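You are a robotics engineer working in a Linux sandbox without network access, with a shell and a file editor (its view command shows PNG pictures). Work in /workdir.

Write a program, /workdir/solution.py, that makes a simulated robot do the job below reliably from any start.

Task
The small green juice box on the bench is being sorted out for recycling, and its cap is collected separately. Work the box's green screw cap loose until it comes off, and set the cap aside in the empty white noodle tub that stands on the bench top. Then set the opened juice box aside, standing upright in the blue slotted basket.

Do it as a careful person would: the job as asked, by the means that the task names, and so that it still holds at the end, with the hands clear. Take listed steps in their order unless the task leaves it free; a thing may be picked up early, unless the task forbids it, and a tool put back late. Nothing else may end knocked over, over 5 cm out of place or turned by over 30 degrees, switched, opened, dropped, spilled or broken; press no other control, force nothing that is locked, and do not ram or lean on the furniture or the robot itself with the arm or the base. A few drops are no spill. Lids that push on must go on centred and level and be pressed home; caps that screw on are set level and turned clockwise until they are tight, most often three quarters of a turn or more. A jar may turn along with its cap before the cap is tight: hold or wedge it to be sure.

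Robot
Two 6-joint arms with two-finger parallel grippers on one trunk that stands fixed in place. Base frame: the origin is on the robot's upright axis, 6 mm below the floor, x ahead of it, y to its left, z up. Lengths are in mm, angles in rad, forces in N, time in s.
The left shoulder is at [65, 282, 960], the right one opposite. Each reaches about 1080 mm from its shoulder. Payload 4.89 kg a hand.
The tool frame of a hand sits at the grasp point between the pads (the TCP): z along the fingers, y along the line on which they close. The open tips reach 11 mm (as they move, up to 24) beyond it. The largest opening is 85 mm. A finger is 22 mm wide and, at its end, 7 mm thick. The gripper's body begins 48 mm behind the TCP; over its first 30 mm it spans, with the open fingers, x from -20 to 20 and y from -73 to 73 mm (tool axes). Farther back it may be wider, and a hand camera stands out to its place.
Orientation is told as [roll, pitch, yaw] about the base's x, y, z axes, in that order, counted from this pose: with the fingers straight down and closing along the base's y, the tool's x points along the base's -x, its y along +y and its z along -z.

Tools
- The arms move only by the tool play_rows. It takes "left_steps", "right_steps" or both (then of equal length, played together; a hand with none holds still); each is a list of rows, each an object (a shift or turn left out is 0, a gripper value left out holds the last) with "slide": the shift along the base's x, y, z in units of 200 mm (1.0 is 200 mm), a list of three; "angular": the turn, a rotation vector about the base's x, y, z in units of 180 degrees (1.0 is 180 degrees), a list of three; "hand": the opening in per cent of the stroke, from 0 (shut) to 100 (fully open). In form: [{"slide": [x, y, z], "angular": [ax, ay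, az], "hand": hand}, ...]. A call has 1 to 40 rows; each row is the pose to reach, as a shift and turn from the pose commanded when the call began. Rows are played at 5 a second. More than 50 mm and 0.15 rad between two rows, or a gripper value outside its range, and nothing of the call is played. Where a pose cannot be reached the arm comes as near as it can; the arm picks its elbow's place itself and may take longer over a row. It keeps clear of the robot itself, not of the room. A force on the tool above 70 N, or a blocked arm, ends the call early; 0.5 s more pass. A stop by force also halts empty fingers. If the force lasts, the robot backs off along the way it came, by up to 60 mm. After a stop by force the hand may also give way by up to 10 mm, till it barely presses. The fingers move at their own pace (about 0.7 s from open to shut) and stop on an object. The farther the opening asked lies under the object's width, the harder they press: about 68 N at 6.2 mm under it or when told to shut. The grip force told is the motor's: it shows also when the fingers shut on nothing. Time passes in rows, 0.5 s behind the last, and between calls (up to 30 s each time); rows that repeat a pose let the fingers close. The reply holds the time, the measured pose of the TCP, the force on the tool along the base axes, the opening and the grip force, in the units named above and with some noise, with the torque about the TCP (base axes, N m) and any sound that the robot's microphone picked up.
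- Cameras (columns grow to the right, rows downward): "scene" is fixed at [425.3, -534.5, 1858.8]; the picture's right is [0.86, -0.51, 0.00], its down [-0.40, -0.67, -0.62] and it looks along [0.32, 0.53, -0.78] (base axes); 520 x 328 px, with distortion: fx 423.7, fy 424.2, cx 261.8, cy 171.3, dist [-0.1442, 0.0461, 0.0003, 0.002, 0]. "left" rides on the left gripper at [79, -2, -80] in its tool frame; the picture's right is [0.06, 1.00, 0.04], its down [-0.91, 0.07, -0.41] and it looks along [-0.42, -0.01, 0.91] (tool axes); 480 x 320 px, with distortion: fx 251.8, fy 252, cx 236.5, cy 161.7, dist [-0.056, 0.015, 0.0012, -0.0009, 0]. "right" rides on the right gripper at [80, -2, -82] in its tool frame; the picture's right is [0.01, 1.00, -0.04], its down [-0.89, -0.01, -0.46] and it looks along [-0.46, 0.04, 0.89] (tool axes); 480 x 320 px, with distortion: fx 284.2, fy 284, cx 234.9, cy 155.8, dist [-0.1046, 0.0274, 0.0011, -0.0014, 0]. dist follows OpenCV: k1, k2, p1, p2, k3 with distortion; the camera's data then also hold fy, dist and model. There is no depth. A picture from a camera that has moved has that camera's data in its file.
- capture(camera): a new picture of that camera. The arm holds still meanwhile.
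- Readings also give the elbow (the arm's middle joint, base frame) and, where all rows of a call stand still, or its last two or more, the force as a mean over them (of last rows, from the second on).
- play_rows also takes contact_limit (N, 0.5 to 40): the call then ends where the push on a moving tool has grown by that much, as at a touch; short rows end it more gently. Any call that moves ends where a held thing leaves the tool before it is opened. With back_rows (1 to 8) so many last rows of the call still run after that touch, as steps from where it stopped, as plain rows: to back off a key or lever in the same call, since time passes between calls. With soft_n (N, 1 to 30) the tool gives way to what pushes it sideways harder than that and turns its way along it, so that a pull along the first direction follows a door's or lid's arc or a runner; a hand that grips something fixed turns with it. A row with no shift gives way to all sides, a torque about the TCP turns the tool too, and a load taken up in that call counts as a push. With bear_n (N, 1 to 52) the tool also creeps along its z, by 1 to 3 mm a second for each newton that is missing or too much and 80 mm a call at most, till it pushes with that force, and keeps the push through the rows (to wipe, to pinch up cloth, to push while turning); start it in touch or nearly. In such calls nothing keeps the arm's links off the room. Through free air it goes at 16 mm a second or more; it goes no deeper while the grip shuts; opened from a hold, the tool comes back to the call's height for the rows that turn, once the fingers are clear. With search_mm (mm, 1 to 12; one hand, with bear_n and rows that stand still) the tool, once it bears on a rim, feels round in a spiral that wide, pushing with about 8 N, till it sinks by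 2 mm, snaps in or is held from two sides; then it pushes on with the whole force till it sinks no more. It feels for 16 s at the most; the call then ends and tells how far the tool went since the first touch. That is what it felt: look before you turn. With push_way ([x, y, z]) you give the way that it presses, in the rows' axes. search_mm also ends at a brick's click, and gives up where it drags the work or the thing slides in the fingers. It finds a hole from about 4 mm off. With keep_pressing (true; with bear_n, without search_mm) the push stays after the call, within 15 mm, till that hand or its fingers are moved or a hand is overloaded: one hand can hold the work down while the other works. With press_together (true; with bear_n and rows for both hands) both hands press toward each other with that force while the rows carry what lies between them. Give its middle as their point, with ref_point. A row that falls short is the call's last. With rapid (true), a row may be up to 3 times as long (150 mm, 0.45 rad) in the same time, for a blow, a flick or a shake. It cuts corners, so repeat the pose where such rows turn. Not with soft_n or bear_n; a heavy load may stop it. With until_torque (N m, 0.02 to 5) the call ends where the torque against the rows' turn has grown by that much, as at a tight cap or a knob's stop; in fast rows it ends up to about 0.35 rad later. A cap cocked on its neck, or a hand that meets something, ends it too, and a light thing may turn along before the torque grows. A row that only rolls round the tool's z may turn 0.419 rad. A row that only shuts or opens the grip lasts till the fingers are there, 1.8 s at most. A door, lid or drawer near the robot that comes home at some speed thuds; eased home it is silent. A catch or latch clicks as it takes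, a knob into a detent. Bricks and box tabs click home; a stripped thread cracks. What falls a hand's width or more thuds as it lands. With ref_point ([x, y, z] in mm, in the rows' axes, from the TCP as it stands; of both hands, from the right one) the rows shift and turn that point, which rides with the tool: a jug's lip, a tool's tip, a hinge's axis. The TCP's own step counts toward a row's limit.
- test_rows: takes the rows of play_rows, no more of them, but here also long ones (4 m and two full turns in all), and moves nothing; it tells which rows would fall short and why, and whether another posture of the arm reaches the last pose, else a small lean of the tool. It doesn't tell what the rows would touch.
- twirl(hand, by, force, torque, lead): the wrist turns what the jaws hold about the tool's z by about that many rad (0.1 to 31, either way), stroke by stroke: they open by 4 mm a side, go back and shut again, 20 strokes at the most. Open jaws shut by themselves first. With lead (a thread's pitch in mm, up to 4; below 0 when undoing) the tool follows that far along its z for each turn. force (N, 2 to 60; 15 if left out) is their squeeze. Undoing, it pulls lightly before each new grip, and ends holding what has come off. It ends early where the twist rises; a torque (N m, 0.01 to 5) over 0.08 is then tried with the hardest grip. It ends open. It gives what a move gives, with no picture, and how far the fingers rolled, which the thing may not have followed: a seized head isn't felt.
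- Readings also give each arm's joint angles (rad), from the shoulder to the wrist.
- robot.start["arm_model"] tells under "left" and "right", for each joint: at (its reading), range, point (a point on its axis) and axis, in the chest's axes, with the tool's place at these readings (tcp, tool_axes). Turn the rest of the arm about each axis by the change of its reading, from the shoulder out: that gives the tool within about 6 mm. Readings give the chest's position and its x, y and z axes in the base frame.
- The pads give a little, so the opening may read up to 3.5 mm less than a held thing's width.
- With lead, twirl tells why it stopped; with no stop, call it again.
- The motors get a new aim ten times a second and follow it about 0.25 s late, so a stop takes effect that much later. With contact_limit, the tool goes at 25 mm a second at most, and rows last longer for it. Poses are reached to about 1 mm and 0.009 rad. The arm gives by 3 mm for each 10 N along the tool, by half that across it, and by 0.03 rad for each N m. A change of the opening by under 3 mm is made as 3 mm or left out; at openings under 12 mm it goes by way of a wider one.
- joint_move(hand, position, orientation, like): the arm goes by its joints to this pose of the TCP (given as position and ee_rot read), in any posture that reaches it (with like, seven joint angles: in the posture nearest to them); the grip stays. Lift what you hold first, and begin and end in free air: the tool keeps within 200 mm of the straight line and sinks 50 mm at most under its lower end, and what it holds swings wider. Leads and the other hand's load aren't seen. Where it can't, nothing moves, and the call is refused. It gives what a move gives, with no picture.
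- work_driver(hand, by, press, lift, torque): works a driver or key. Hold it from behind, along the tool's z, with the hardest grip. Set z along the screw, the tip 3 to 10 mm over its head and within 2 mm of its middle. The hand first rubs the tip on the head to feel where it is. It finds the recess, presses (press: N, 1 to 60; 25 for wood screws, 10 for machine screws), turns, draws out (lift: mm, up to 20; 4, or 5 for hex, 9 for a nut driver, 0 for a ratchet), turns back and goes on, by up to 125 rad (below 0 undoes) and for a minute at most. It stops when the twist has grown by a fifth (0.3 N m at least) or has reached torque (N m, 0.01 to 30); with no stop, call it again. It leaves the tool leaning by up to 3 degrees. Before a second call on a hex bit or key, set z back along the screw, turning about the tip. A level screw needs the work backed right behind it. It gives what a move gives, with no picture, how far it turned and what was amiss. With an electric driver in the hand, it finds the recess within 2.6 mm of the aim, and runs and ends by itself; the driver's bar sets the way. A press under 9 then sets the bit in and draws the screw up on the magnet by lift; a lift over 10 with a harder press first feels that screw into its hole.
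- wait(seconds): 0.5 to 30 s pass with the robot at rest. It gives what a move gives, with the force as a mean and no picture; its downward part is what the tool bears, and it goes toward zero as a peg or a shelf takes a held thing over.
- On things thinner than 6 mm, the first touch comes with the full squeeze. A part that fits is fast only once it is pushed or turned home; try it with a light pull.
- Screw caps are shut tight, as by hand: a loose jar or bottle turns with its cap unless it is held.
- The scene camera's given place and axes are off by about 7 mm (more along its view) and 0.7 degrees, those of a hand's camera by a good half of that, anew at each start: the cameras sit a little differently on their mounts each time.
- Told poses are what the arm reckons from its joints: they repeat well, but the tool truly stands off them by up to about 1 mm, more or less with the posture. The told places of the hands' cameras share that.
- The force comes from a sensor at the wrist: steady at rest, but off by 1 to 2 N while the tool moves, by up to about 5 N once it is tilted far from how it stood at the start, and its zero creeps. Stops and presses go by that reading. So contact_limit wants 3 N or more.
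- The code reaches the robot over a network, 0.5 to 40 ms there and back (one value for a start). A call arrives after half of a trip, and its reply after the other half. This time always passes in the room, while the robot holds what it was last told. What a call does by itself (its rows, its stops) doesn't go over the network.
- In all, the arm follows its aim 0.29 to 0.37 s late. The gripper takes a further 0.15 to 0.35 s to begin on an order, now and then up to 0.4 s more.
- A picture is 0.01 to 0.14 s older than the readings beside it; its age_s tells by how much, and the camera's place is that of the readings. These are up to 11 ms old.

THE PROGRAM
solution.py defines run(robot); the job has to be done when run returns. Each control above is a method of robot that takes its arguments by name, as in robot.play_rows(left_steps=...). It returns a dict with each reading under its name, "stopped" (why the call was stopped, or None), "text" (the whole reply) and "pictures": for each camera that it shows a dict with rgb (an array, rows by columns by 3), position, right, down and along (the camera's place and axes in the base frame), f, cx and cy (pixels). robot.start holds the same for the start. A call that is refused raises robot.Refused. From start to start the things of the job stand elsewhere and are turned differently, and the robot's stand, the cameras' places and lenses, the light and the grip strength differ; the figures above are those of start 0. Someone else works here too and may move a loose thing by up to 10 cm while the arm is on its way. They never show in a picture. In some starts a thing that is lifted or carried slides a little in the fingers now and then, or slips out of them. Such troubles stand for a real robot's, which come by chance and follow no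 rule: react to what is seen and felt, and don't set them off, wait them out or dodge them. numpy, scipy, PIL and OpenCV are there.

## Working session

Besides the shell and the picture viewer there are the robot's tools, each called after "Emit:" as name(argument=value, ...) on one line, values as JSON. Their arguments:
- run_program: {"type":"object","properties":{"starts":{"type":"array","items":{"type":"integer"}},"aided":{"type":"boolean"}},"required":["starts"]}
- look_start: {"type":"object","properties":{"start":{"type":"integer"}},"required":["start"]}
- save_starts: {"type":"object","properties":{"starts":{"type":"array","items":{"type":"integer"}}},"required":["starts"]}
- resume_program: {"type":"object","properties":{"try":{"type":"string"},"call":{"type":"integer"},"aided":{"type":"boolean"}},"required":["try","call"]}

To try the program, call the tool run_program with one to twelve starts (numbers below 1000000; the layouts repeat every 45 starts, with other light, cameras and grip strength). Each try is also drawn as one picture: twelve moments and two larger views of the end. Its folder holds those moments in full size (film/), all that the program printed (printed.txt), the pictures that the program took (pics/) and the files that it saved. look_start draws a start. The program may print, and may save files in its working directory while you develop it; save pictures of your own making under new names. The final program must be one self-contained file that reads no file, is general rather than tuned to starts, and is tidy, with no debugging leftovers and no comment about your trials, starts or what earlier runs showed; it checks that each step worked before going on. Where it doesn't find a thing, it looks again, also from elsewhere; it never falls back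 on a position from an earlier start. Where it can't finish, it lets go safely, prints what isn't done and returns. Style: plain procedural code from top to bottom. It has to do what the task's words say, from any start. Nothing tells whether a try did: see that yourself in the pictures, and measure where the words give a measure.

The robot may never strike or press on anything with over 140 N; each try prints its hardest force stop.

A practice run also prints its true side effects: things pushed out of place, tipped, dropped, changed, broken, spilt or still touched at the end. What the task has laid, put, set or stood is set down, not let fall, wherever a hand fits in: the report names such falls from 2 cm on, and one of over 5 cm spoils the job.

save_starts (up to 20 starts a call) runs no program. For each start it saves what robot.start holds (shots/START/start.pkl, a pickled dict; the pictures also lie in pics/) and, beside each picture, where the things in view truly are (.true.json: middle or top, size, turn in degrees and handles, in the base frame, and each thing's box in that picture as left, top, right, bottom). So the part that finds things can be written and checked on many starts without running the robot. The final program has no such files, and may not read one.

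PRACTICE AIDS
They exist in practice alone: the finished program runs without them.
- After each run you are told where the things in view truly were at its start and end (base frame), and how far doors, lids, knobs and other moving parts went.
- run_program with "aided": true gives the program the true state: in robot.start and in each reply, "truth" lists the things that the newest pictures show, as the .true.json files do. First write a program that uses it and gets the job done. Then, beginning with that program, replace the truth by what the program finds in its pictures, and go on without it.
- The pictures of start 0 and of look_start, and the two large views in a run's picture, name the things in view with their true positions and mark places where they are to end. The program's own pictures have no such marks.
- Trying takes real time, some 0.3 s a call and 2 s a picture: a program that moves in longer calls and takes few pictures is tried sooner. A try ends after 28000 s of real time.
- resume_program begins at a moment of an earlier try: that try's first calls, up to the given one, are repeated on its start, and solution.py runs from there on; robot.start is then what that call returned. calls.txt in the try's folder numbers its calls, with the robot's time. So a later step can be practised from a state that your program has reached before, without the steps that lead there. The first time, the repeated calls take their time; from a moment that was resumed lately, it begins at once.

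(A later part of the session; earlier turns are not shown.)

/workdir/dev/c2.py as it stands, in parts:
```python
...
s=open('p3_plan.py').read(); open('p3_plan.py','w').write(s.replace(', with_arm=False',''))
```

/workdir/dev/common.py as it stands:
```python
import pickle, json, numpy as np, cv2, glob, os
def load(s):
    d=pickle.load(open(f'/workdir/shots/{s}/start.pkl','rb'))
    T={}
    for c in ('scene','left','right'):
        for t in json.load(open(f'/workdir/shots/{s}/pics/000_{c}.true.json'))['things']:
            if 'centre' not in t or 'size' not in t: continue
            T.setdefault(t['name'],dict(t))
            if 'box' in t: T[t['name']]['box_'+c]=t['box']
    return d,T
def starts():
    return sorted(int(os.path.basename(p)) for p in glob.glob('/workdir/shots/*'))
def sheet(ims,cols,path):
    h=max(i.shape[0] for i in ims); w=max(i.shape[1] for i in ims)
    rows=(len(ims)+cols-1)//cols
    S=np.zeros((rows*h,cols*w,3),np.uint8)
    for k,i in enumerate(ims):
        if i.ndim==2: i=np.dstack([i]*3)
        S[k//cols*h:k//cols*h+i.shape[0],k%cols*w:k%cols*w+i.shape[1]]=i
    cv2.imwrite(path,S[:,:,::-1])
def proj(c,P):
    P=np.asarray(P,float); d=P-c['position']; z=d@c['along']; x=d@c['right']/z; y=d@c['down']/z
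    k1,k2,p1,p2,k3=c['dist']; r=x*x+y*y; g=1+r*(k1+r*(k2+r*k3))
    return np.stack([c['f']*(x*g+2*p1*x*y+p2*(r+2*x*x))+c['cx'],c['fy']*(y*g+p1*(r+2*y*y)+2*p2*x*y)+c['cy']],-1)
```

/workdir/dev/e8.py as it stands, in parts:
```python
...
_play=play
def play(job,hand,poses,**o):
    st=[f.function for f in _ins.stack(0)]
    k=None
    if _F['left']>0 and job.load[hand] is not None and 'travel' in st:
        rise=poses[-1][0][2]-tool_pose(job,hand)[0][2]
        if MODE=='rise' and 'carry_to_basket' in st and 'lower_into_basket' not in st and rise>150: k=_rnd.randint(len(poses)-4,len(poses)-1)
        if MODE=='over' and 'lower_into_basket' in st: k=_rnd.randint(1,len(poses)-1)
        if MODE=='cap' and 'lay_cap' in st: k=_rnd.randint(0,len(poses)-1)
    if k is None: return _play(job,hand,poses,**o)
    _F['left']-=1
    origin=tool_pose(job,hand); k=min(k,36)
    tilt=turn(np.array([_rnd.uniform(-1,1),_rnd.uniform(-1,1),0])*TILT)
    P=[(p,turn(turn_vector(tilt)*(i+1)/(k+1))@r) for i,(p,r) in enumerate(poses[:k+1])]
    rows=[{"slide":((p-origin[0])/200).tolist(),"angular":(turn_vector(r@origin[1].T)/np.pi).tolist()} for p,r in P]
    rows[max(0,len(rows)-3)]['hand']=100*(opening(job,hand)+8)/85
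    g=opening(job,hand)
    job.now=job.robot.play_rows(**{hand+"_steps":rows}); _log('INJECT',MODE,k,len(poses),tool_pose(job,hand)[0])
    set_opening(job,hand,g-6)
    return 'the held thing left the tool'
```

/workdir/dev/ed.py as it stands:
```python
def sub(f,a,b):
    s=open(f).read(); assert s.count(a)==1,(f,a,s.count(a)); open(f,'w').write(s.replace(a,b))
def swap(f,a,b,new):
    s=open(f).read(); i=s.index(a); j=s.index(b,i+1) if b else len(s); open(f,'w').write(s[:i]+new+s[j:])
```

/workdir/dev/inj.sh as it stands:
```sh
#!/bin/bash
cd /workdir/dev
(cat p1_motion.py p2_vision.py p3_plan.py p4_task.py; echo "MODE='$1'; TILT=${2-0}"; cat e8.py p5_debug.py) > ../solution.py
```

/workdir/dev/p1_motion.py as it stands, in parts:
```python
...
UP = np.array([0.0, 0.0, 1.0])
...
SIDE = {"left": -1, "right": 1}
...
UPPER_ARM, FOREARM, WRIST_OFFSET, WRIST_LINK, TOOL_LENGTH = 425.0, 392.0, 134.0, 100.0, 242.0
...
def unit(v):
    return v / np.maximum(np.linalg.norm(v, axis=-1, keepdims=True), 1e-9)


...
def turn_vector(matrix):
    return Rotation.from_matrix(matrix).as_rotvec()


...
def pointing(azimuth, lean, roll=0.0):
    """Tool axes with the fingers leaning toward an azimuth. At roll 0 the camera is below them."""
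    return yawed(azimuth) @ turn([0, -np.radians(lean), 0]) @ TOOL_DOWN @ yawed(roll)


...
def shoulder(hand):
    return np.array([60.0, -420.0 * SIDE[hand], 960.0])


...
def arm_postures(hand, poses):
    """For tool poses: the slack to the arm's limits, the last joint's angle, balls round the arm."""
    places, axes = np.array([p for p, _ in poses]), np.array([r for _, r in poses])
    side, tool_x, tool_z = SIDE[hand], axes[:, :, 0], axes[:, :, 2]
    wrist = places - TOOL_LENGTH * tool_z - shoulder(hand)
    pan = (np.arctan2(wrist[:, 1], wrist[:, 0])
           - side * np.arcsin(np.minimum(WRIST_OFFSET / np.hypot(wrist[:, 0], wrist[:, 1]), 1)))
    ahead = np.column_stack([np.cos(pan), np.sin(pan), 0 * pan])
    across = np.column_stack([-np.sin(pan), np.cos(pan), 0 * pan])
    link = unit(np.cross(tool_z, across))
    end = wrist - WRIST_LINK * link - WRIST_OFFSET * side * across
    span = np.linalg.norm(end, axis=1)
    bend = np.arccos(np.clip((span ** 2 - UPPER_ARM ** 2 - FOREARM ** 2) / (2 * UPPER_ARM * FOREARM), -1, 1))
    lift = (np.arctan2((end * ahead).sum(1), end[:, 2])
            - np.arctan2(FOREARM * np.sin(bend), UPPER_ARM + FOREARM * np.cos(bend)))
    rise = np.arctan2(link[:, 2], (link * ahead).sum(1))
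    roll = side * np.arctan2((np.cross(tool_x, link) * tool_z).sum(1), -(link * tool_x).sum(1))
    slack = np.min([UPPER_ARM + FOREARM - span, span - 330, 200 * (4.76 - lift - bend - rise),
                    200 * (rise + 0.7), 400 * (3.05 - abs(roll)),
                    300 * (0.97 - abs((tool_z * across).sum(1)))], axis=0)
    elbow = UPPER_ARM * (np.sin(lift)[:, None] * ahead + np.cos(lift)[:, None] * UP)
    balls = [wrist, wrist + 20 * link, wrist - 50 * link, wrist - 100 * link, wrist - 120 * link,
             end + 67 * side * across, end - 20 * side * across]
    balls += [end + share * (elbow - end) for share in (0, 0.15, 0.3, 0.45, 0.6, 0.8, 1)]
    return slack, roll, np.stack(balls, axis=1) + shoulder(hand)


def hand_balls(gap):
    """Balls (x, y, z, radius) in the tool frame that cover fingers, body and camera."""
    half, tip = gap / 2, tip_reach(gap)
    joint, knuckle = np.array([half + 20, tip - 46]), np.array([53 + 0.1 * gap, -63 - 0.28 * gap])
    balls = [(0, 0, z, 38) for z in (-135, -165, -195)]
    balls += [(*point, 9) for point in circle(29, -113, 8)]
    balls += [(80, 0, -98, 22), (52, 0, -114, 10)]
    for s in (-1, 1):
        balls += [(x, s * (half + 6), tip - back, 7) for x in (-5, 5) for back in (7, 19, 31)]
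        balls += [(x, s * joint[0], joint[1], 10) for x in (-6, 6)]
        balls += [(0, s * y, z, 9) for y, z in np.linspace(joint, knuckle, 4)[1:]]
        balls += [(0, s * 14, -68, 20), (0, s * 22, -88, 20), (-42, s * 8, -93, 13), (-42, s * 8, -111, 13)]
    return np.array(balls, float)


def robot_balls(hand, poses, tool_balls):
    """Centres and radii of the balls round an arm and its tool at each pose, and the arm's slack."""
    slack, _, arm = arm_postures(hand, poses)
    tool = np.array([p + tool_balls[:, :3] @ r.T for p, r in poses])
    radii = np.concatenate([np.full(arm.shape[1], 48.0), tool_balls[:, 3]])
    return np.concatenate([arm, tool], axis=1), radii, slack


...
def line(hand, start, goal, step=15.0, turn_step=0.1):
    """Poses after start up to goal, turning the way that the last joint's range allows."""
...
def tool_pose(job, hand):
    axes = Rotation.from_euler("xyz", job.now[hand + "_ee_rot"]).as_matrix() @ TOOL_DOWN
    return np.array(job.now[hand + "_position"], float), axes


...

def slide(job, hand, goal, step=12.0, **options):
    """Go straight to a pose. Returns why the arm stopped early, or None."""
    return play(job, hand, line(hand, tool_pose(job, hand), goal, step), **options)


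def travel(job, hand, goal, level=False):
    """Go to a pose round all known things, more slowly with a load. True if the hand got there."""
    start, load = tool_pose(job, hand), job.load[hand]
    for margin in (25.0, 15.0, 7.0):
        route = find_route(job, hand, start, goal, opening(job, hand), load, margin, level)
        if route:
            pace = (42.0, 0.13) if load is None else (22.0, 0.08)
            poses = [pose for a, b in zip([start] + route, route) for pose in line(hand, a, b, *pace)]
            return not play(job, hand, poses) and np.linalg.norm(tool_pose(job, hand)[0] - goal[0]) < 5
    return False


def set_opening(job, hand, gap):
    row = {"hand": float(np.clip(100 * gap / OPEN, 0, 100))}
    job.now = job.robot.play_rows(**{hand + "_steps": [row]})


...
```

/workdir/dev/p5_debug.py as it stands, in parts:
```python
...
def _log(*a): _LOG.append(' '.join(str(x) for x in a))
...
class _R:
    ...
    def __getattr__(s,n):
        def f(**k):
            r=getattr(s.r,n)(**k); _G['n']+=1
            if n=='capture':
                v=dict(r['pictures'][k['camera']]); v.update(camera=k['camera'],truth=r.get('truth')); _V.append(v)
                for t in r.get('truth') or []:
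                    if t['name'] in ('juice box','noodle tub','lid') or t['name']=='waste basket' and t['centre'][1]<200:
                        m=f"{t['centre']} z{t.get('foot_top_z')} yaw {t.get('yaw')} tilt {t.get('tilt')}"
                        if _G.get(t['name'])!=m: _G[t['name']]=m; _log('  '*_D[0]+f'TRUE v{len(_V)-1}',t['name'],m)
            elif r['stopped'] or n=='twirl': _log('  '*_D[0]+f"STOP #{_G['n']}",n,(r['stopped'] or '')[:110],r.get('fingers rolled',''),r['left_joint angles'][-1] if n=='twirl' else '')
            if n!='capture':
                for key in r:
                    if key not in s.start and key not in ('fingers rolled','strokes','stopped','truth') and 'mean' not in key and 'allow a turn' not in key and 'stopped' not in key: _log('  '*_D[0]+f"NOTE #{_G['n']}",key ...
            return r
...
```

Emit:
run_program(starts=[1,2,4,5,6,7,9,10], aided=true)

```text
start 1: the program ran to its end; ended at 547 s after 264 calls; force stops 1, the hardest at 464 N; side effects: paper ball was pushed out of place; pressed on bench with the arm or base; picture: runs/022_start1/film.png
truly, at the start (base frame, mm): juice box middle [771.0, 48.0, 822.0], turned 123.0 degrees; noodle tub middle [781.0, 409.0, 806.0], turned -36.0 degrees; blue waste basket top [912.0, -129.0, 767.0], turned -1.0 degrees; lid middle [771.0, 48.0, 879.0], turned 123.0 degrees; waste basket middle [912.0, -129.0, 869.0], turned -1.0 degrees
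truly, at the end (base frame, mm): juice box middle [933.0, -137.0, 826.0], turned -111.0 degrees; noodle tub middle [782.0, 409.0, 806.0], turned -36.0 degrees; blue waste basket top [913.0, -129.0, 767.0], turned 1.0 degrees; lid middle [783.0, 408.0, 773.0], turned 144.0 degrees

start 2: the program ran to its end; ended at 274 s after 136 calls; force stops 0; side effects: none; picture: runs/022_start2/film.png
truly, at the start (base frame, mm): juice box middle [747.0, -23.0, 813.0], turned -131.0 degrees; noodle tub middle [860.0, 170.0, 797.0], turned 81.0 degrees; lid middle [747.0, -23.0, 870.0], turned -131.0 degrees; waste basket middle [894.0, -217.0, 859.0], turned 9.0 degrees
truly, at the end (base frame, mm): juice box middle [895.0, -215.0, 817.0], turned -160.0 degrees; noodle tub middle [860.0, 170.0, 797.0], turned 81.0 degrees

start 4: the program ran to its end; ended at 450 s after 225 calls; force stops 2, the hardest at 519 N; side effects: juice tipped; juice broken; paper ball was pushed out of place; spare basket was pushed out of place; pressed on bench with the arm or base; picture: runs/022_start4/film.png
truly, at the start (base frame, mm): juice box middle [840.0, 291.0, 819.0], turned -1.0 degrees; noodle tub middle [726.0, 274.0, 803.0], turned -116.0 degrees; blue waste basket top [898.0, -46.0, 764.0], turned -12.0 degrees; lid middle [840.0, 291.0, 876.0], turned -1.0 degrees; waste basket middle [898.0, -46.0, 865.0], turned -12.0 degrees
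truly, at the end (base frame, mm): juice box middle [943.0, 51.0, 777.0], turned 127.0 degrees; noodle tub middle [726.0, 274.0, 803.0], turned -116.0 degrees; blue waste basket top [967.0, -88.0, 764.0], turned -25.0 degrees; paper ball middle [986.0, 125.0, 781.0], turned -46.0 degrees; orange peel middle [1033.0, 192.0, 767.0], turned 64.0 degrees; waste basket middle [967.0, -88.0, 865.0], turned -25.0 degrees; lid middle [726.0, 273.0, 770.0], turned 49.0 degrees; outer folded bag strip middle [1017.0, 333.0, 772.0], its own corners [[907.0, 385.0, 760.0], [916.0, 265.0, 760.0], [1023.0, 274.0, 761.0], [1014.0, 393.0, 761.0]], 37% lying open; bin bag roll middle [1037.0, 335.0, 779.0], turned -86.0 degrees; inner folded bag strip middle [1037.0, 335.0, 777.0], its own corners [[1014.0, 393.0, 761.0], [1023.0, 274.0, 761.0], [1045.0, 275.0, 761.0], [1036.0, 395.0, 761.0]], 15% lying open; orange peel middle [1116.0, -99.0, 766.0], turned 168.0 degrees; paper ball middle [1023.0, -169.0, 779.0], turned -15.0 degrees; paper cup middle [1203.0, 222.0, 816.0], turned 6.0 degrees; sponge middle [1185.0, 369.0, 776.0]; drink can middle [1334.0, 117.0, 816.0], turned 76.0 degrees
Not done: standing the box in the basket, leaving the basket in its place with the box upright

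start 5: the program ran to its end; ended at 221 s after 111 calls; force stops 0; side effects: none; picture: runs/022_start5/film.png
truly, at the start (base frame, mm): juice box middle [855.0, 81.0, 812.0], turned 84.0 degrees; noodle tub middle [799.0, 510.0, 796.0], turned -159.0 degrees; blue waste basket top [956.0, -69.0, 757.0], turned 13.0 degrees; lid middle [855.0, 81.0, 869.0], turned 84.0 degrees; waste basket middle [956.0, -69.0, 858.0], turned 13.0 degrees
truly, at the end (base frame, mm): juice box middle [972.0, -68.0, 816.0], turned 90.0 degrees; noodle tub middle [799.0, 510.0, 796.0], turned -159.0 degrees; lid middle [800.0, 509.0, 762.0], turned 118.0 degrees

start 6: the program ran to its end; ended at 756 s after 359 calls; force stops 3, the hardest at 692 N; side effects: spare basket tipped; juice tipped; paper ball on the floor; spare basket was pushed out of place; paper ball was pushed out of place; picture: runs/022_start6/film.png
truly, at the start (base frame, mm): juice box middle [798.0, 283.0, 824.0], turned -12.0 degrees; noodle tub middle [851.0, 546.0, 808.0], turned -165.0 degrees; lid middle [798.0, 283.0, 881.0], turned -12.0 degrees; waste basket middle [934.0, 0.0, 871.0], turned 0.0 degrees
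truly, at the end (base frame, mm): juice box middle [822.0, 154.0, 784.0], turned 129.0 degrees; noodle tub middle [852.0, 546.0, 808.0], turned -165.0 degrees
Not done: standing the box in the basket, leaving the basket in its place with the box upright

start 7: the program ran to its end; ended at 293 s after 139 calls; force stops 0; side effects: none; picture: runs/022_start7/film.png
truly, at the start (base frame, mm): juice box middle [828.0, 143.0, 818.0], turned -106.0 degrees; noodle tub middle [719.0, 298.0, 802.0], turned 124.0 degrees; blue waste basket top [883.0, -109.0, 763.0], turned -4.0 degrees; lid middle [828.0, 143.0, 875.0], turned -106.0 degrees; waste basket middle [883.0, -109.0, 864.0], turned -4.0 degrees
truly, at the end (base frame, mm): juice box middle [902.0, -99.0, 822.0], turned 27.0 degrees; noodle tub middle [719.0, 298.0, 802.0], turned 124.0 degrees; blue waste basket top [883.0, -109.0, 763.0], turned -4.0 degrees

start 9: the program ran to its end; ended at 303 s after 154 calls; force stops 0; side effects: none; picture: runs/022_start9/film.png
truly, at the start (base frame, mm): juice box middle [741.0, -65.0, 826.0], turned -30.0 degrees; noodle tub middle [847.0, 369.0, 809.0], turned -76.0 degrees; blue waste basket top [868.0, -138.0, 770.0], turned 1.0 degrees; lid middle [741.0, -65.0, 883.0], turned -30.0 degrees; waste basket middle [868.0, -138.0, 872.0], turned 1.0 degrees
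truly, at the end (base frame, mm): juice box middle [891.0, -145.0, 830.0], turned 165.0 degrees; noodle tub middle [847.0, 369.0, 809.0], turned -76.0 degrees; blue waste basket top [868.0, -138.0, 770.0], turned 1.0 degrees

start 10: the program ran to its end; ended at 342 s after 172 calls; force stops 0; side effects: none; picture: runs/022_start10/film.png
truly, at the start (base frame, mm): juice box middle [835.0, 224.0, 816.0], turned 99.0 degrees; noodle tub middle [782.0, 439.0, 800.0], turned -47.0 degrees; blue waste basket top [912.0, -55.0, 761.0], turned 2.0 degrees; lid middle [835.0, 224.0, 873.0], turned 99.0 degrees; waste basket middle [912.0, -55.0, 862.0], turned 2.0 degrees
truly, at the end (base frame, mm): juice box middle [933.0, -54.0, 820.0], turned -179.0 degrees; noodle tub middle [782.0, 439.0, 800.0], turned -47.0 degrees; blue waste basket top [912.0, -55.0, 761.0], turned 2.0 degrees; lid middle [782.0, 440.0, 766.0], turned 161.0 degrees
```

```bash
cd /workdir/dev && for s in 1 4 6; do echo == $s; grep -n -B7 -A1 "STOP.*\(blocked\|overload\|above\|70\)" ../runs/022_start$s/log.txt | sed 's/  */ /g' | cut -c1-215 | head -32; done
```

```text
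== 1
== 4
182- 339s #166 travel right <[751.5 127.3 928. ] az-3 ln45 x-3> -> True | at [748.9 129. 931.4] gap 85.3 sq 0.1 F [-0.7, -3.1, 3.3]
183- NOTE #167 hardest press of base, trunk or arm so far 183 N
184- NOTE #167 stops so far 2, the hardest at 519 N
185- 342s #168 travel right <[758.8 181.3 944.8] az17 ln30 x17> -> True | at [758.7 181. 944.2] gap 85.3 sq 0.1 F [0.8, -1.9, 1.6]
186- NOTE #169 hardest press of base, trunk or arm so far 183 N
187- NOTE #169 stops so far 2, the hardest at 519 N
188- 344s #170 travel right <[780.6 108.4 944.8] az17 ln30 x17> -> False | at [787.3 104.1 936.1] gap 85.3 sq 0.1 F [6.7, -5.2, -2.7]
189: STOP #171 play_rows stopped in row 2 (left hand): the arm was blocked (forearm on something outside); the commanded pose is now th 
190- NOTE #171 the left forearm leant on something, up to 318 N 
191- NOTE #171 heard crack
192- NOTE #171 hardest press of base, trunk or arm so far 183 N
193- NOTE #171 stops so far 3, the hardest at 519 N
194- 346s #171 travel right <[741.9 176.2 928. ] az17 ln45 x17> -> False | at [736.6 179.8 933.2] gap 85.3 sq 0.1 F [0.6, -2.8, 3.5]
195: STOP #172 play_rows stopped in row 3 (left hand): the arm was blocked (forearm on something outside); the commanded pose is now th 
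196- NOTE #172 the left forearm leant on something, up to 274 N 
--
218- NOTE #180 stops so far 4, the hardest at 519 N
219- 358s #180 travel right <[794.4 66. 869.4] az-8 ln45 x-8> -> False | at [793.9 65.2 894.7] gap 85.3 sq 0.1 F [0.8, -3.0, 3.4]
220- NOTE #181 right hand out of reach, approached as far as the arm can row 5 (row 5: the arm would meet the other arm; short by 25.0 mm and 0.0 rad)
221- NOTE #181 the left forearm leant on something, up to 10 N 
222- NOTE #181 hardest press of base, trunk or arm so far 205 N
223- NOTE #181 stops so far 4, the hardest at 519 N
224- 359s #181 travel right <[788.2 172.8 922.5] az-8 ln45 x-8> -> False | at [788.1 79. 896.6] gap 85.3 sq 0.2 F [2.1, -2.8, 1.3]
225: STOP #182 play_rows stopped in row 4 (left hand): the arm was blocked (hand on the other arm); the commanded pose is now the measu 
226- NOTE #182 right hand out of reach, approached as far as the arm can row 4 (row 4: the arm would meet the other arm; short by 14.0 mm and 0.0 rad)
227- NOTE #182 the left forearm leant on something, up to 359 N 
228- NOTE #182 hardest press of base, trunk or arm so far 255 N
229- NOTE #182 stops so far 5, the hardest at 519 N
230- 360s #182 travel right <[771.3 59. 922.5] az-8 ln45 x-8> -> False | at [786.1 79.9 900.5] gap 85.3 sq 0.1 F [1.3, -2.0, 2.2]
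231: STOP #183 play_rows stopped in row 1 (left hand): the arm was blocked; the commanded pose is now the measured one 
232- NOTE #183 the left forearm leant on something, up to 45 N 
233- NOTE #183 hardest press of base, trunk or arm so far 255 N
== 6
196- STOP #189 play_rows stopped in row 1 (left hand): the force on the tool passed its limit at 692 N (the readings are from after the 
197- NOTE #189 stops so far 2, the hardest at 692 N
198- 387s #189 travel right <[759.8 179.7 950.1] az22 ln30 x22> -> False | at [ 539.6 -379.2 1103.7] gap 85.0 sq 0.1 F [1.0, -0.5, -0.9]
199- STOP #190 play_rows stopped in row 3 (left hand): the force on the tool passed its limit at 149 N (the readings are from after the 
200- NOTE #190 the left forearm leant on something, up to 30 N 
201- NOTE #190 stops so far 3, the hardest at 692 N
202- 388s #190 travel right <[738.9 207.4 950.1] az62 ln30 x62> -> False | at [ 554. -341.9 1093.6] gap 85.0 sq 0.0 F [-0.1, -1.8, -1.1]
203: STOP #191 play_rows stopped in row 3 (left hand): the arm was blocked (forearm on something outside); the commanded pose is now th 
204- NOTE #191 the left forearm leant on something, up to 25 N 
```

View /workdir/runs/022_start4/film.png

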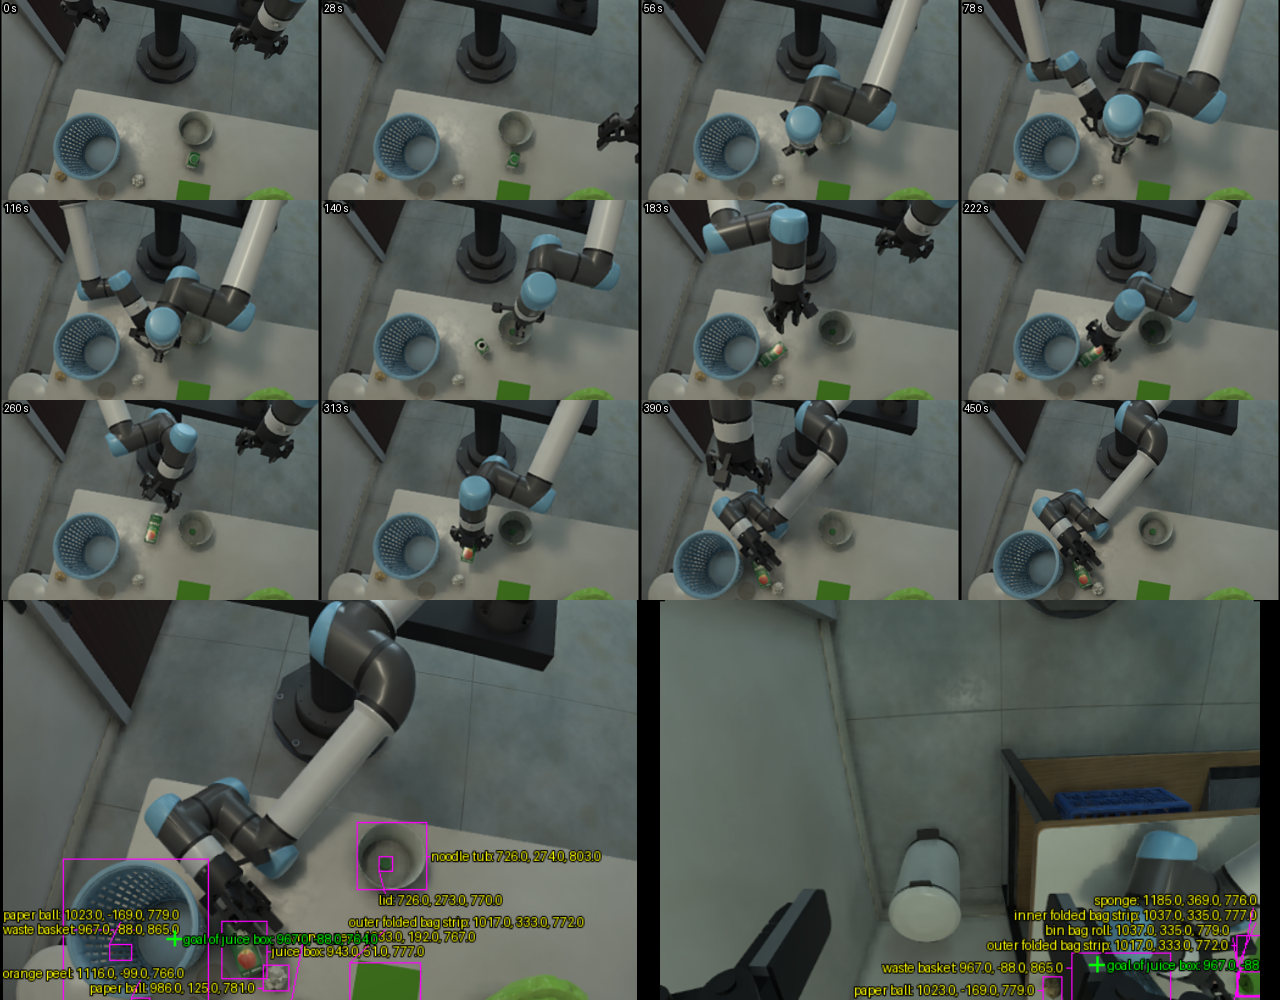

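```bash
cd /workdir/dev && for s in 1 4 6; do echo == $s; n=$(grep -n "NOTE" ../runs/022_start$s/log.txt | grep -v "heard thud" | head -1 | cut -d: -f1); head -$((n+3)) ../runs/022_start$s/log.txt | grep "move_box\|travel left\|NOTE\|STOP\|touch_down\|let_go" | tail -9 | sed 's/  */ /g' | cut -c1-235; done; for s in 2 7 9 10; do grep -A14 "move_box.*ln0 x" ../runs/022_start$s/log.txt | grep "touch_down" | sed 's/  */ /g'| cut -c1-150; done
```

```text
== 1
 287s #135 travel left <[770.3 50.3 846. ] az0 ln30 x-180> -> True | at [769.5 50.3 846.7] gap 85.0 sq 0.0 F [-1.2, -0.7, 1.0]
 290s #137 travel left <[ 540. 380. 1103.1] az0 ln0 x180> -> True | at [ 540.8 380.6 1102.7] gap 85.0 sq 0.0 F [0.4, 0.0, -0.4]
 309s #146 move_box left <[879.3 114.7 794.1] az7 ln20 x-173> 47.3 <[879. 100. 763.1] az0 ln0 x140> -> None
 317s #148 travel left <[859. 112.1 850.4] az7 ln20 x-173> -> True | at [858. 112.2 850.4] gap 85.0 sq 0.0 F [-1.3, -0.9, 0.9]
 336s #157 travel left <[869.6 89.4 875.2] az50 ln70 x51> -> False | at [870.5 91.9 912.1] gap 44.9 sq 36.9 F [-1.0, -1.6, -0.8]
 NOTE #158 left hand out of reach, approached as far as the arm can row 32 (row 32: the arm would meet the robot's body; short by 2.0 mm and 0.105 rad)
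 343s #158 touch_down left <[870.5 91.9 794.9] az56 ln65 x82> -> 30.0 | at [870.6 92.3 824.9] gap 44.9 sq 37.5 F [-0.4, -0.6, 2.8]
 STOP #159 play_rows stopped in row 20 (left hand): the force on the tool changed by as much as was asked; the commanded pose now l 
 NOTE #159 left hand out of reach, approached as far as the arm can row 19 (row 19: the arm would meet the robot's body; short by 4.0 mm and 0.0 rad)
== 4
 268s #133 travel left <[717.2 123.2 836.2] az1 ln40 x-179> -> True | at [717.3 123.5 836.4] gap 85.3 sq 0.1 F [-0.5, 1.4, 0.7]
 271s #135 travel left <[ 540. 380. 1099.3] az0 ln0 x180> -> True | at [ 539.2 379.6 1099.1] gap 85.3 sq 0.1 F [0.4, -0.2, 0.1]
 287s #144 move_box left <[835.5 139.2 790.3] az2 ln20 x-178> 47.5 <[825.5 150. 759.3] az0 ln0 x140> -> None
 296s #146 travel left <[815. 138.4 846.6] az2 ln20 x-178> -> True | at [815. 138.6 846.7] gap 85.3 sq 0.0 F [0.6, 0.4, 0.5]
 313s #155 travel left <[816.3 139.5 871.5] az50 ln70 x49> -> True | at [813.6 140.6 873.5] gap 45.1 sq 21.9 F [1.9, 0.8, -2.4]
 NOTE #156 left hand out of reach, approached as far as the arm can row 34 (row 34: the arm would meet the robot's body; short by 2.0 mm and 0.122 rad)
 320s #156 touch_down left <[813.6 140.6 816.5] az56 ln65 x82> -> 7.6 | at [813.6 140.1 824.1] gap 45.1 sq 22.5 F [2.1, 1.0, 0.1]
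 STOP #158 play_rows stopped in row 7 (left hand): the force on the tool changed by as much as was asked; the commanded pose now li 
 324s #158 let_go left 65.5 <[783.5 94.9 849.6] az56 ln65 x82> -> None | at [779.7 94.4 852.6] gap 85.3 sq 0.0 F [3.8, 1.4, -2.2]
== 6
 128s #59 travel left <[852.3 549.7 887.7] az-81 ln6 x-81> -> True | at [851.7 550.2 887. ] gap 26.9 sq 65.0 F [0.5, 0.2, 0.2]
 135s #61 let_go left 33.0 <[851.6 554.4 932.4] az-81 ln6 x-81> -> None | at [851.7 554.9 932.4] gap 84.7 sq 0.0 F [0.4, 0.5, -0.3]
 140s #65 travel left <[ 540. 380. 1104.6] az0 ln0 x180> -> True | at [ 539.9 380.3 1104.2] gap 84.7 sq 0.1 F [0.4, 0.4, 0.0]
 183s #88 touch_down right <[804.8 223. 857.5] az55 ln22 x55> -> 29.7 | at [804.6 222.9 887.2] gap 43.8 sq 33.6 F [-1.1, -0.6, -1.1]
 STOP #89 play_rows stopped in row 3 (right hand): the force on the tool changed by as much as was asked; the commanded pose now l 
 184s #89 let_go right 65.0 <[791.5 204.5 942.8] az55 ln22 x55> -> None | at [790.8 204.7 942.5] gap 85.0 sq 0.1 F [-1.3, -1.1, 0.1]
 NOTE #113 heard thud
 220s #114 let_go right 64.8 <[ 786.9 106.1 1092.2] az104 ln23 x49> -> None | at [ 782. 127.7 1039.6] gap 85.0 sq 0.1 F [-2.5, 1.9, 1.0]
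 NOTE #116 right hand out of reach, approached as far as the arm can row 1 (row 1: joint 3 at its end (1 is at the shoulder); short by 9.0 mm and 0.0 rad)
 199s #99 touch_down left <[803.6 -34.7 812.9] az-120 ln50 x-121> -> -1.1 | at [803.5 -34.4 811.8] gap 35.6 sq 34.0 F [-0.2, 0.5, 0.8]
 215s #102 touch_down left <[800.3 116.9 817.6] az-100 ln50 x80> -> -0.8 | at [800.6 116.7 816.8] gap 36.0 sq 32.2 F [-0.7, 1.6, 0.7]
 58s #33 touch_down left <[778.3 52.4 902.7] az-25 ln20 x154> -> 3.3 | at [777.6 52.1 906. ] gap 26.8 sq 34.5 F [0.3, 1.4, -2.9]
 234s #117 touch_down left <[787. 115.1 822.5] az-90 ln60 x-90> -> 3.2 | at [787.4 115.2 825.7] gap 45.2 sq 28.9 F [1.8, 0.0, -0.4]
 84s #50 touch_down left <[822.8 199.8 891.6] az-70 ln0 x-160> -> -1.0 | at [822.5 199.8 890.6] gap 26.8 sq 34.3 F [-0.2, 0.6, -2.1]
 271s #135 touch_down left <[773. 88.8 813. ] az-90 ln60 x89> -> 2.7 | at [773.5 88.9 815.7] gap 45.2 sq 28.7 F [0.4, 4.1, -1.3]
```

```bash
cd /workdir/dev && head -196 ../runs/022_start6/log.txt | grep "move_box\|travel left\|NOTE\|STOP\|touch_down\|let_go" | tail -9 | sed 's/  */ /g' | cut -c1-235
cat > e9.py <<'EOF'


def run(robot):
    import pickle
    job = SimpleNamespace(robot=robot, now=robot.start)
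    rng=np.random.default_rng(1); out=[]
    for k in range(260):
        hand=('left','right')[k%2]; s=tool_pose(job,hand)
        while True:
            axes=pointing(-SIDE[hand]*rng.uniform(-120,200) ,rng.uniform(25,85),rng.uniform(0,360))
            g=(np.array([rng.uniform(550,950),-SIDE[hand]*rng.uniform(150,500),rng.uniform(800,1100)]),axes)
            P=line(hand,s,g,42,.13); sl=arm_postures(hand,P)[0]
            if sl.min()>0 and len(P)<=40 and all(np.linalg.norm(turn_vector(r@s[1].T))<2.8 for _,r in P): break
        rows=[{"slide":((p-s[0])/200).tolist(),"angular":(turn_vector(r@s[1].T)/np.pi).tolist()} for p,r in P]
        r=robot.test_rows(**{hand+'_steps':rows})
        out.append((hand,P,{a:b for a,b in r.items() if a!='pictures'}))
    pickle.dump(out,open('tests.pkl','wb'))
EOF
cat p1_motion.py e9.py > ../solution.py
```

```text
 369s #182 travel left <[794.4 240.2 876.5] az50 ln70 x50> -> False | at [793.9 239. 877.2] gap 39.9 sq 0.1 F [1.5, 0.1, 0.5]
 STOP #184 play_rows stopped in row 9 (left hand): the held thing left the tool; the commanded pose is now the measured one 
 380s #184 let_go left 64.8 <[758.1 196.1 899.1] az50 ln69 x65> -> None | at [794.4 235.3 876. ] gap 84.0 sq 0.0 F [38.8, 5.3, 12.4]
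 NOTE #186 left hand out of reach, approached as far as the arm can row 1 (row 1: the arm would meet the robot's body; short by 6.0 mm and 0.0 rad)
 383s #187 travel left <[ 540. 380. 1104.6] az0 ln0 x180> -> False | at [891.1 244.4 938.8] gap 81.9 sq 0.0 F [334.0, -8.6, 149.0]
 STOP #188 play_rows stopped in row 1 (left hand): the force on the tool passed its limit at 449 N (the readings are from after the 
 NOTE #188 left hand out of reach, approached as far as the arm can row 1 (row 1: the arm would meet the robot's body; short by 17.0 mm and 0.0 rad)
 NOTE #188 stops so far 1, the hardest at 449 N
 STOP #189 play_rows stopped in row 1 (left hand): the force on the tool passed its limit at 692 N (the readings are from after the 
```

Emit:
run_program(starts=[1], aided=true)

```text
start 1: the program ran to its end; ended at 7 s after 260 calls; force stops 0; side effects: none; picture: runs/023_start1/film.png
truly, at the start (base frame, mm): juice box middle [771.0, 48.0, 822.0], turned 123.0 degrees; noodle tub middle [781.0, 409.0, 806.0], turned -36.0 degrees; blue waste basket top [912.0, -129.0, 767.0], turned -1.0 degrees; lid middle [771.0, 48.0, 879.0], turned 123.0 degrees; waste basket middle [912.0, -129.0, 869.0], turned -1.0 degrees
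truly, at the end (base frame, mm): juice box middle [771.0, 48.0, 822.0], turned 123.0 degrees; noodle tub middle [781.0, 409.0, 806.0], turned -36.0 degrees; blue waste basket top [912.0, -129.0, 767.0], turned -1.0 degrees; lid middle [771.0, 48.0, 879.0], turned 123.0 degrees; waste basket middle [912.0, -129.0, 869.0], turned -1.0 degrees
```

```bash
cd /workdir/dev && cat > k1.py <<'EOF'
from rv import *
import collections,re
T=pickle.load(open('../runs/023_start1/tests.pkl','rb'))
print(collections.Counter(tuple(r.keys()) for _,_,r in T))
seen=set()
for h,P,r in T:
    k=tuple(r.keys())
    if k not in seen: seen.add(k); print(str(r)[:900])
EOF
python k1.py
```

```text
Counter({('stopped', 'text', 'every row is in reach', 'truth'): 253, ('stopped', 'text', 'left hand would fall short', 'truth'): 5, ('stopped', 'text', 'right hand would fall short', 'truth'): 2})
{'stopped': None, 'text': 'every row is in reach', 'every row is in reach': '', 'truth': [{'name': 'juice box', 'centre': [771.0, 48.0, 822.0], 'size': [48.0, 38.0, 118.0], 'yaw': 123.0, 'tilt': 0, 'foot_top_z': [763.0, 881.0]}, {'name': 'noodle tub', 'centre': [781.0, 409.0, 806.0], 'size': [124.0, 121.0, 85.0], 'yaw': -36.0, 'tilt': 0, 'foot_top_z': [763.0, 849.0]}, {'name': 'blue waste basket', 'top': [912.0, -129.0, 767.0], 'size': [92.0, 92.0], 'yaw': -1.0}, {'name': 'lid', 'centre': [771.0, 48.0, 879.0], 'size': [27.0, 27.0, 11.0], 'yaw': 123.0, 'tilt': 0, 'foot_top_z': [874.0, 885.0]}, {'name': 'waste basket', 'centre': [912.0, -129.0, 869.0], 'size': [207.0, 207.0, 210.0], 'yaw': -1.0, 'tilt': 0, 'foot_top_z': [763.0, 974.0]}]}
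{'stopped': None, 'text': "left hand would fall short: row 12, 13 (row 12: the arm would meet the robot's body; short by 6.0 mm and 0.035 rad; no clear posture reaches the last pose from here; it does with the tool turned by [-0.07, -0.105, -0.227] rad about the base axes)", 'left hand would fall short': "row 12, 13 (row 12: the arm would meet the robot's body; short by 6.0 mm and 0.035 rad; no clear posture reaches the last pose from here; it does with the tool turned by [-0.07, -0.105, -0.227] rad about the base axes)", 'truth': [{'name': 'juice box', 'centre': [771.0, 48.0, 822.0], 'size': [48.0, 38.0, 118.0], 'yaw': 123.0, 'tilt': 0, 'foot_top_z': [763.0, 881.0]}, {'name': 'noodle tub', 'centre': [781.0, 409.0, 806.0], 'size': [124.0, 121.0, 85.0], 'yaw': -36.0, 'tilt': 0, 'foot_top_z': [763.0, 849.0]}, {'name': 'blue waste basket', 'top': [912.0, -129.0, 767.0], 'size': [92.0, 92.0]
{'stopped': None, 'text': "right hand would fall short: row 13 (row 13: the arm would meet the robot's body; short by 8.0 mm and 0.087 rad; no clear posture reaches the last pose from here; it does with the tool turned by [0.227, 0.14, 0.0] rad about the base axes)", 'right hand would fall short': "row 13 (row 13: the arm would meet the robot's body; short by 8.0 mm and 0.087 rad; no clear posture reaches the last pose from here; it does with the tool turned by [0.227, 0.14, 0.0] rad about the base axes)", 'truth': [{'name': 'juice box', 'centre': [771.0, 48.0, 822.0], 'size': [48.0, 38.0, 118.0], 'yaw': 123.0, 'tilt': 0, 'foot_top_z': [763.0, 881.0]}, {'name': 'noodle tub', 'centre': [781.0, 409.0, 806.0], 'size': [124.0, 121.0, 85.0], 'yaw': -36.0, 'tilt': 0, 'foot_top_z': [763.0, 849.0]}, {'name': 'blue waste basket', 'top': [912.0, -129.0, 767.0], 'size': [92.0, 92.0], 'yaw': -1.0},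 
```

```bash
cd /workdir/dev && cat > k1.py <<'EOF'
from rv import *
import collections,re
T=pickle.load(open('../runs/023_start1/tests.pkl','rb'))
def feats(h,P):
    sl,roll,arm=arm_postures(h,P)
    across=unit(arm[:,5]-arm[:,7])  # side*across
    fold=-np.array([r[:,2] for _,r in P]); fold=(fold*across).sum(1)
    cam=np.array([p+r@[80,0,-98] for p,r in P])
    d=np.linalg.norm(arm[:,3:]-cam[:,None],axis=2).min(1)-70
    return fold,d
ok=[]
for h,P,r in T:
    fold,d=feats(h,P)
    if 'every row is in reach' in r: ok.append((fold.max(),d.min()))
    else:
        k=int(re.search(r'row (\d+)',r['text'])[1])-1; print(h,k,fold[k-1:k+1],d[k-1:k+1],r['text'][30:110])
ok=np.array(ok); print(np.sort(ok[:,0])[-25:]); print(np.sort(ok[:,1])[:15])
EOF
python k1.py
```

```text
left 11 [0.79 0.84] [81.94 83.84] w 12, 13 (row 12: the arm would meet the robot's body; short by 6.0 mm and 0.035
right 12 [0.87 0.92] [38.84 21.66] ow 13 (row 13: the arm would meet the robot's body; short by 8.0 mm and 0.087 ra
right 10 [0.84 0.89] [61.45 61.08] ow 11, 12, 13 (row 11: the arm would meet the robot's body; short by 10.0 mm and
left 17 [0.82 0.84] [49.47 63.5 ] w 18, 19, 20, 21, 22 (row 18: the arm would meet the robot's body; short by 2.0 
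left 12 [0.82 0.87] [87.5  87.78] w 13, 14 (row 13: the arm would meet the robot's body; short by 1.0 mm and 0.087
left 12 [0.81 0.87] [56.66 43.72] w 13 (row 13: the arm would meet the robot's body; short by 10.0 mm and 0.052 ra
left 14 [0.86 0.88] [18.36 35.37] w 15, 16, 17, 18, 19 (row 15: the arm would meet the robot's body; short by 5.0 
[0.74 0.74 0.75 0.75 0.77 0.78 0.78 0.79 0.8  0.81 0.84 0.84 0.85 0.85 0.87 0.87 0.87 0.88 0.88 0.9  0.92 0.93 0.96 0.97 0.97]
[-41.95 -39.47 -33.77 -24.13 -19.77 -19.09 -16.57 -15.87 -15.34  -5.13   0.32   3.84   4.26   7.91   9.8 ]
```

```bash
cd /workdir/dev && cat > c7.py <<'EOF'
from ed import *
f='p1_motion.py'
swap(f,'''    slack = np.min([UPPER_ARM + FOREARM - span''','def hand_balls(','''    elbow = UPPER_ARM * (np.sin(lift)[:, None] * ahead + np.cos(lift)[:, None] * UP)
    balls = [wrist, wrist + 20 * link, wrist - 50 * link, wrist - 100 * link, wrist - 120 * link,
             end + 67 * side * across, end - 20 * side * across]
    balls += [end + share * (elbow - end) for share in (0, 0.15, 0.3, 0.45, 0.6, 0.8, 1)]
    balls = np.stack(balls, axis=1) + shoulder(hand)
    toward_forearm = -side * (tool_z * across).sum(1)
    to_camera = np.linalg.norm(balls[:, 3:] - (places + axes @ CAMERA_BALL[:3])[:, None], axis=2).min(axis=1)
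    slack = np.min([UPPER_ARM + FOREARM - span, span - 330, 200 * (4.76 - lift - bend - rise),
                    200 * (rise + 0.7), 400 * (3.05 - abs(roll)), 300 * (0.79 - toward_forearm),
                    300 * (0.93 + toward_forearm), to_camera - ARM_RADIUS - CAMERA_BALL[3]], axis=0)
    return slack, roll, balls


''')
sub(f,'''242.0
''','''242.0
ARM_RADIUS, CAMERA_BALL = 48.0, (80.0, 0.0, -98.0, 22.0)
''')
sub(f,'[(80, 0, -98, 22), (52','[CAMERA_BALL, (52')
sub(f,'np.full(arm.shape[1], 48.0)','np.full(arm.shape[1], ARM_RADIUS)')
swap(f,'def play(','def slide(','''def play(job, hand, poses, test_first=False, **options):
    """Play poses as rows. Returns why the arm stopped early, or None."""
    origin = tool_pose(job, hand)
    while poses:
        rows = []
        for place, axes in poses[:40]:
            angular = turn_vector(axes @ origin[1].T) / np.pi
            if np.linalg.norm(angular) > 0.9:
                break
            rows.append({"slide": ((place - origin[0]) / 200).tolist(), "angular": angular.tolist()})
        if test_first and "fall short" in job.robot.test_rows(**{hand + "_steps": rows})["text"]:
            return "out of reach"
        job.now = job.robot.play_rows(**{hand + "_steps": rows}, **options)
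        if "blocked" in (job.now["stopped"] or ""):
            raise RuntimeError(job.now["stopped"])
        if job.now["stopped"]:
            return job.now["stopped"]
        origin, poses = poses[len(rows) - 1], poses[len(rows):]
    return None


''')
sub(f,'''            return not play(job, hand, poses) and np.linalg.norm(tool_pose(job, hand)[0] - goal[0]) < 5
''','''            stopped = play(job, hand, poses, test_first=True)
            return not stopped and np.linalg.norm(tool_pose(job, hand)[0] - goal[0]) < 5
''')
sub('p5_debug.py',"            if n!='capture':\n","            if n=='test_rows':\n                if 'fall' in r['text']: _log('NOTE test',r['text'][:150])\n            elif n!='capture':\n")
sub('e8.py',"    set_opening(job,hand,g-6)\n","    set_opening(job,hand,g+20); set_opening(job,hand,g-6)\n")
EOF
python c7.py && ./inj.sh rise 0.35
```

```text
(no output)
```

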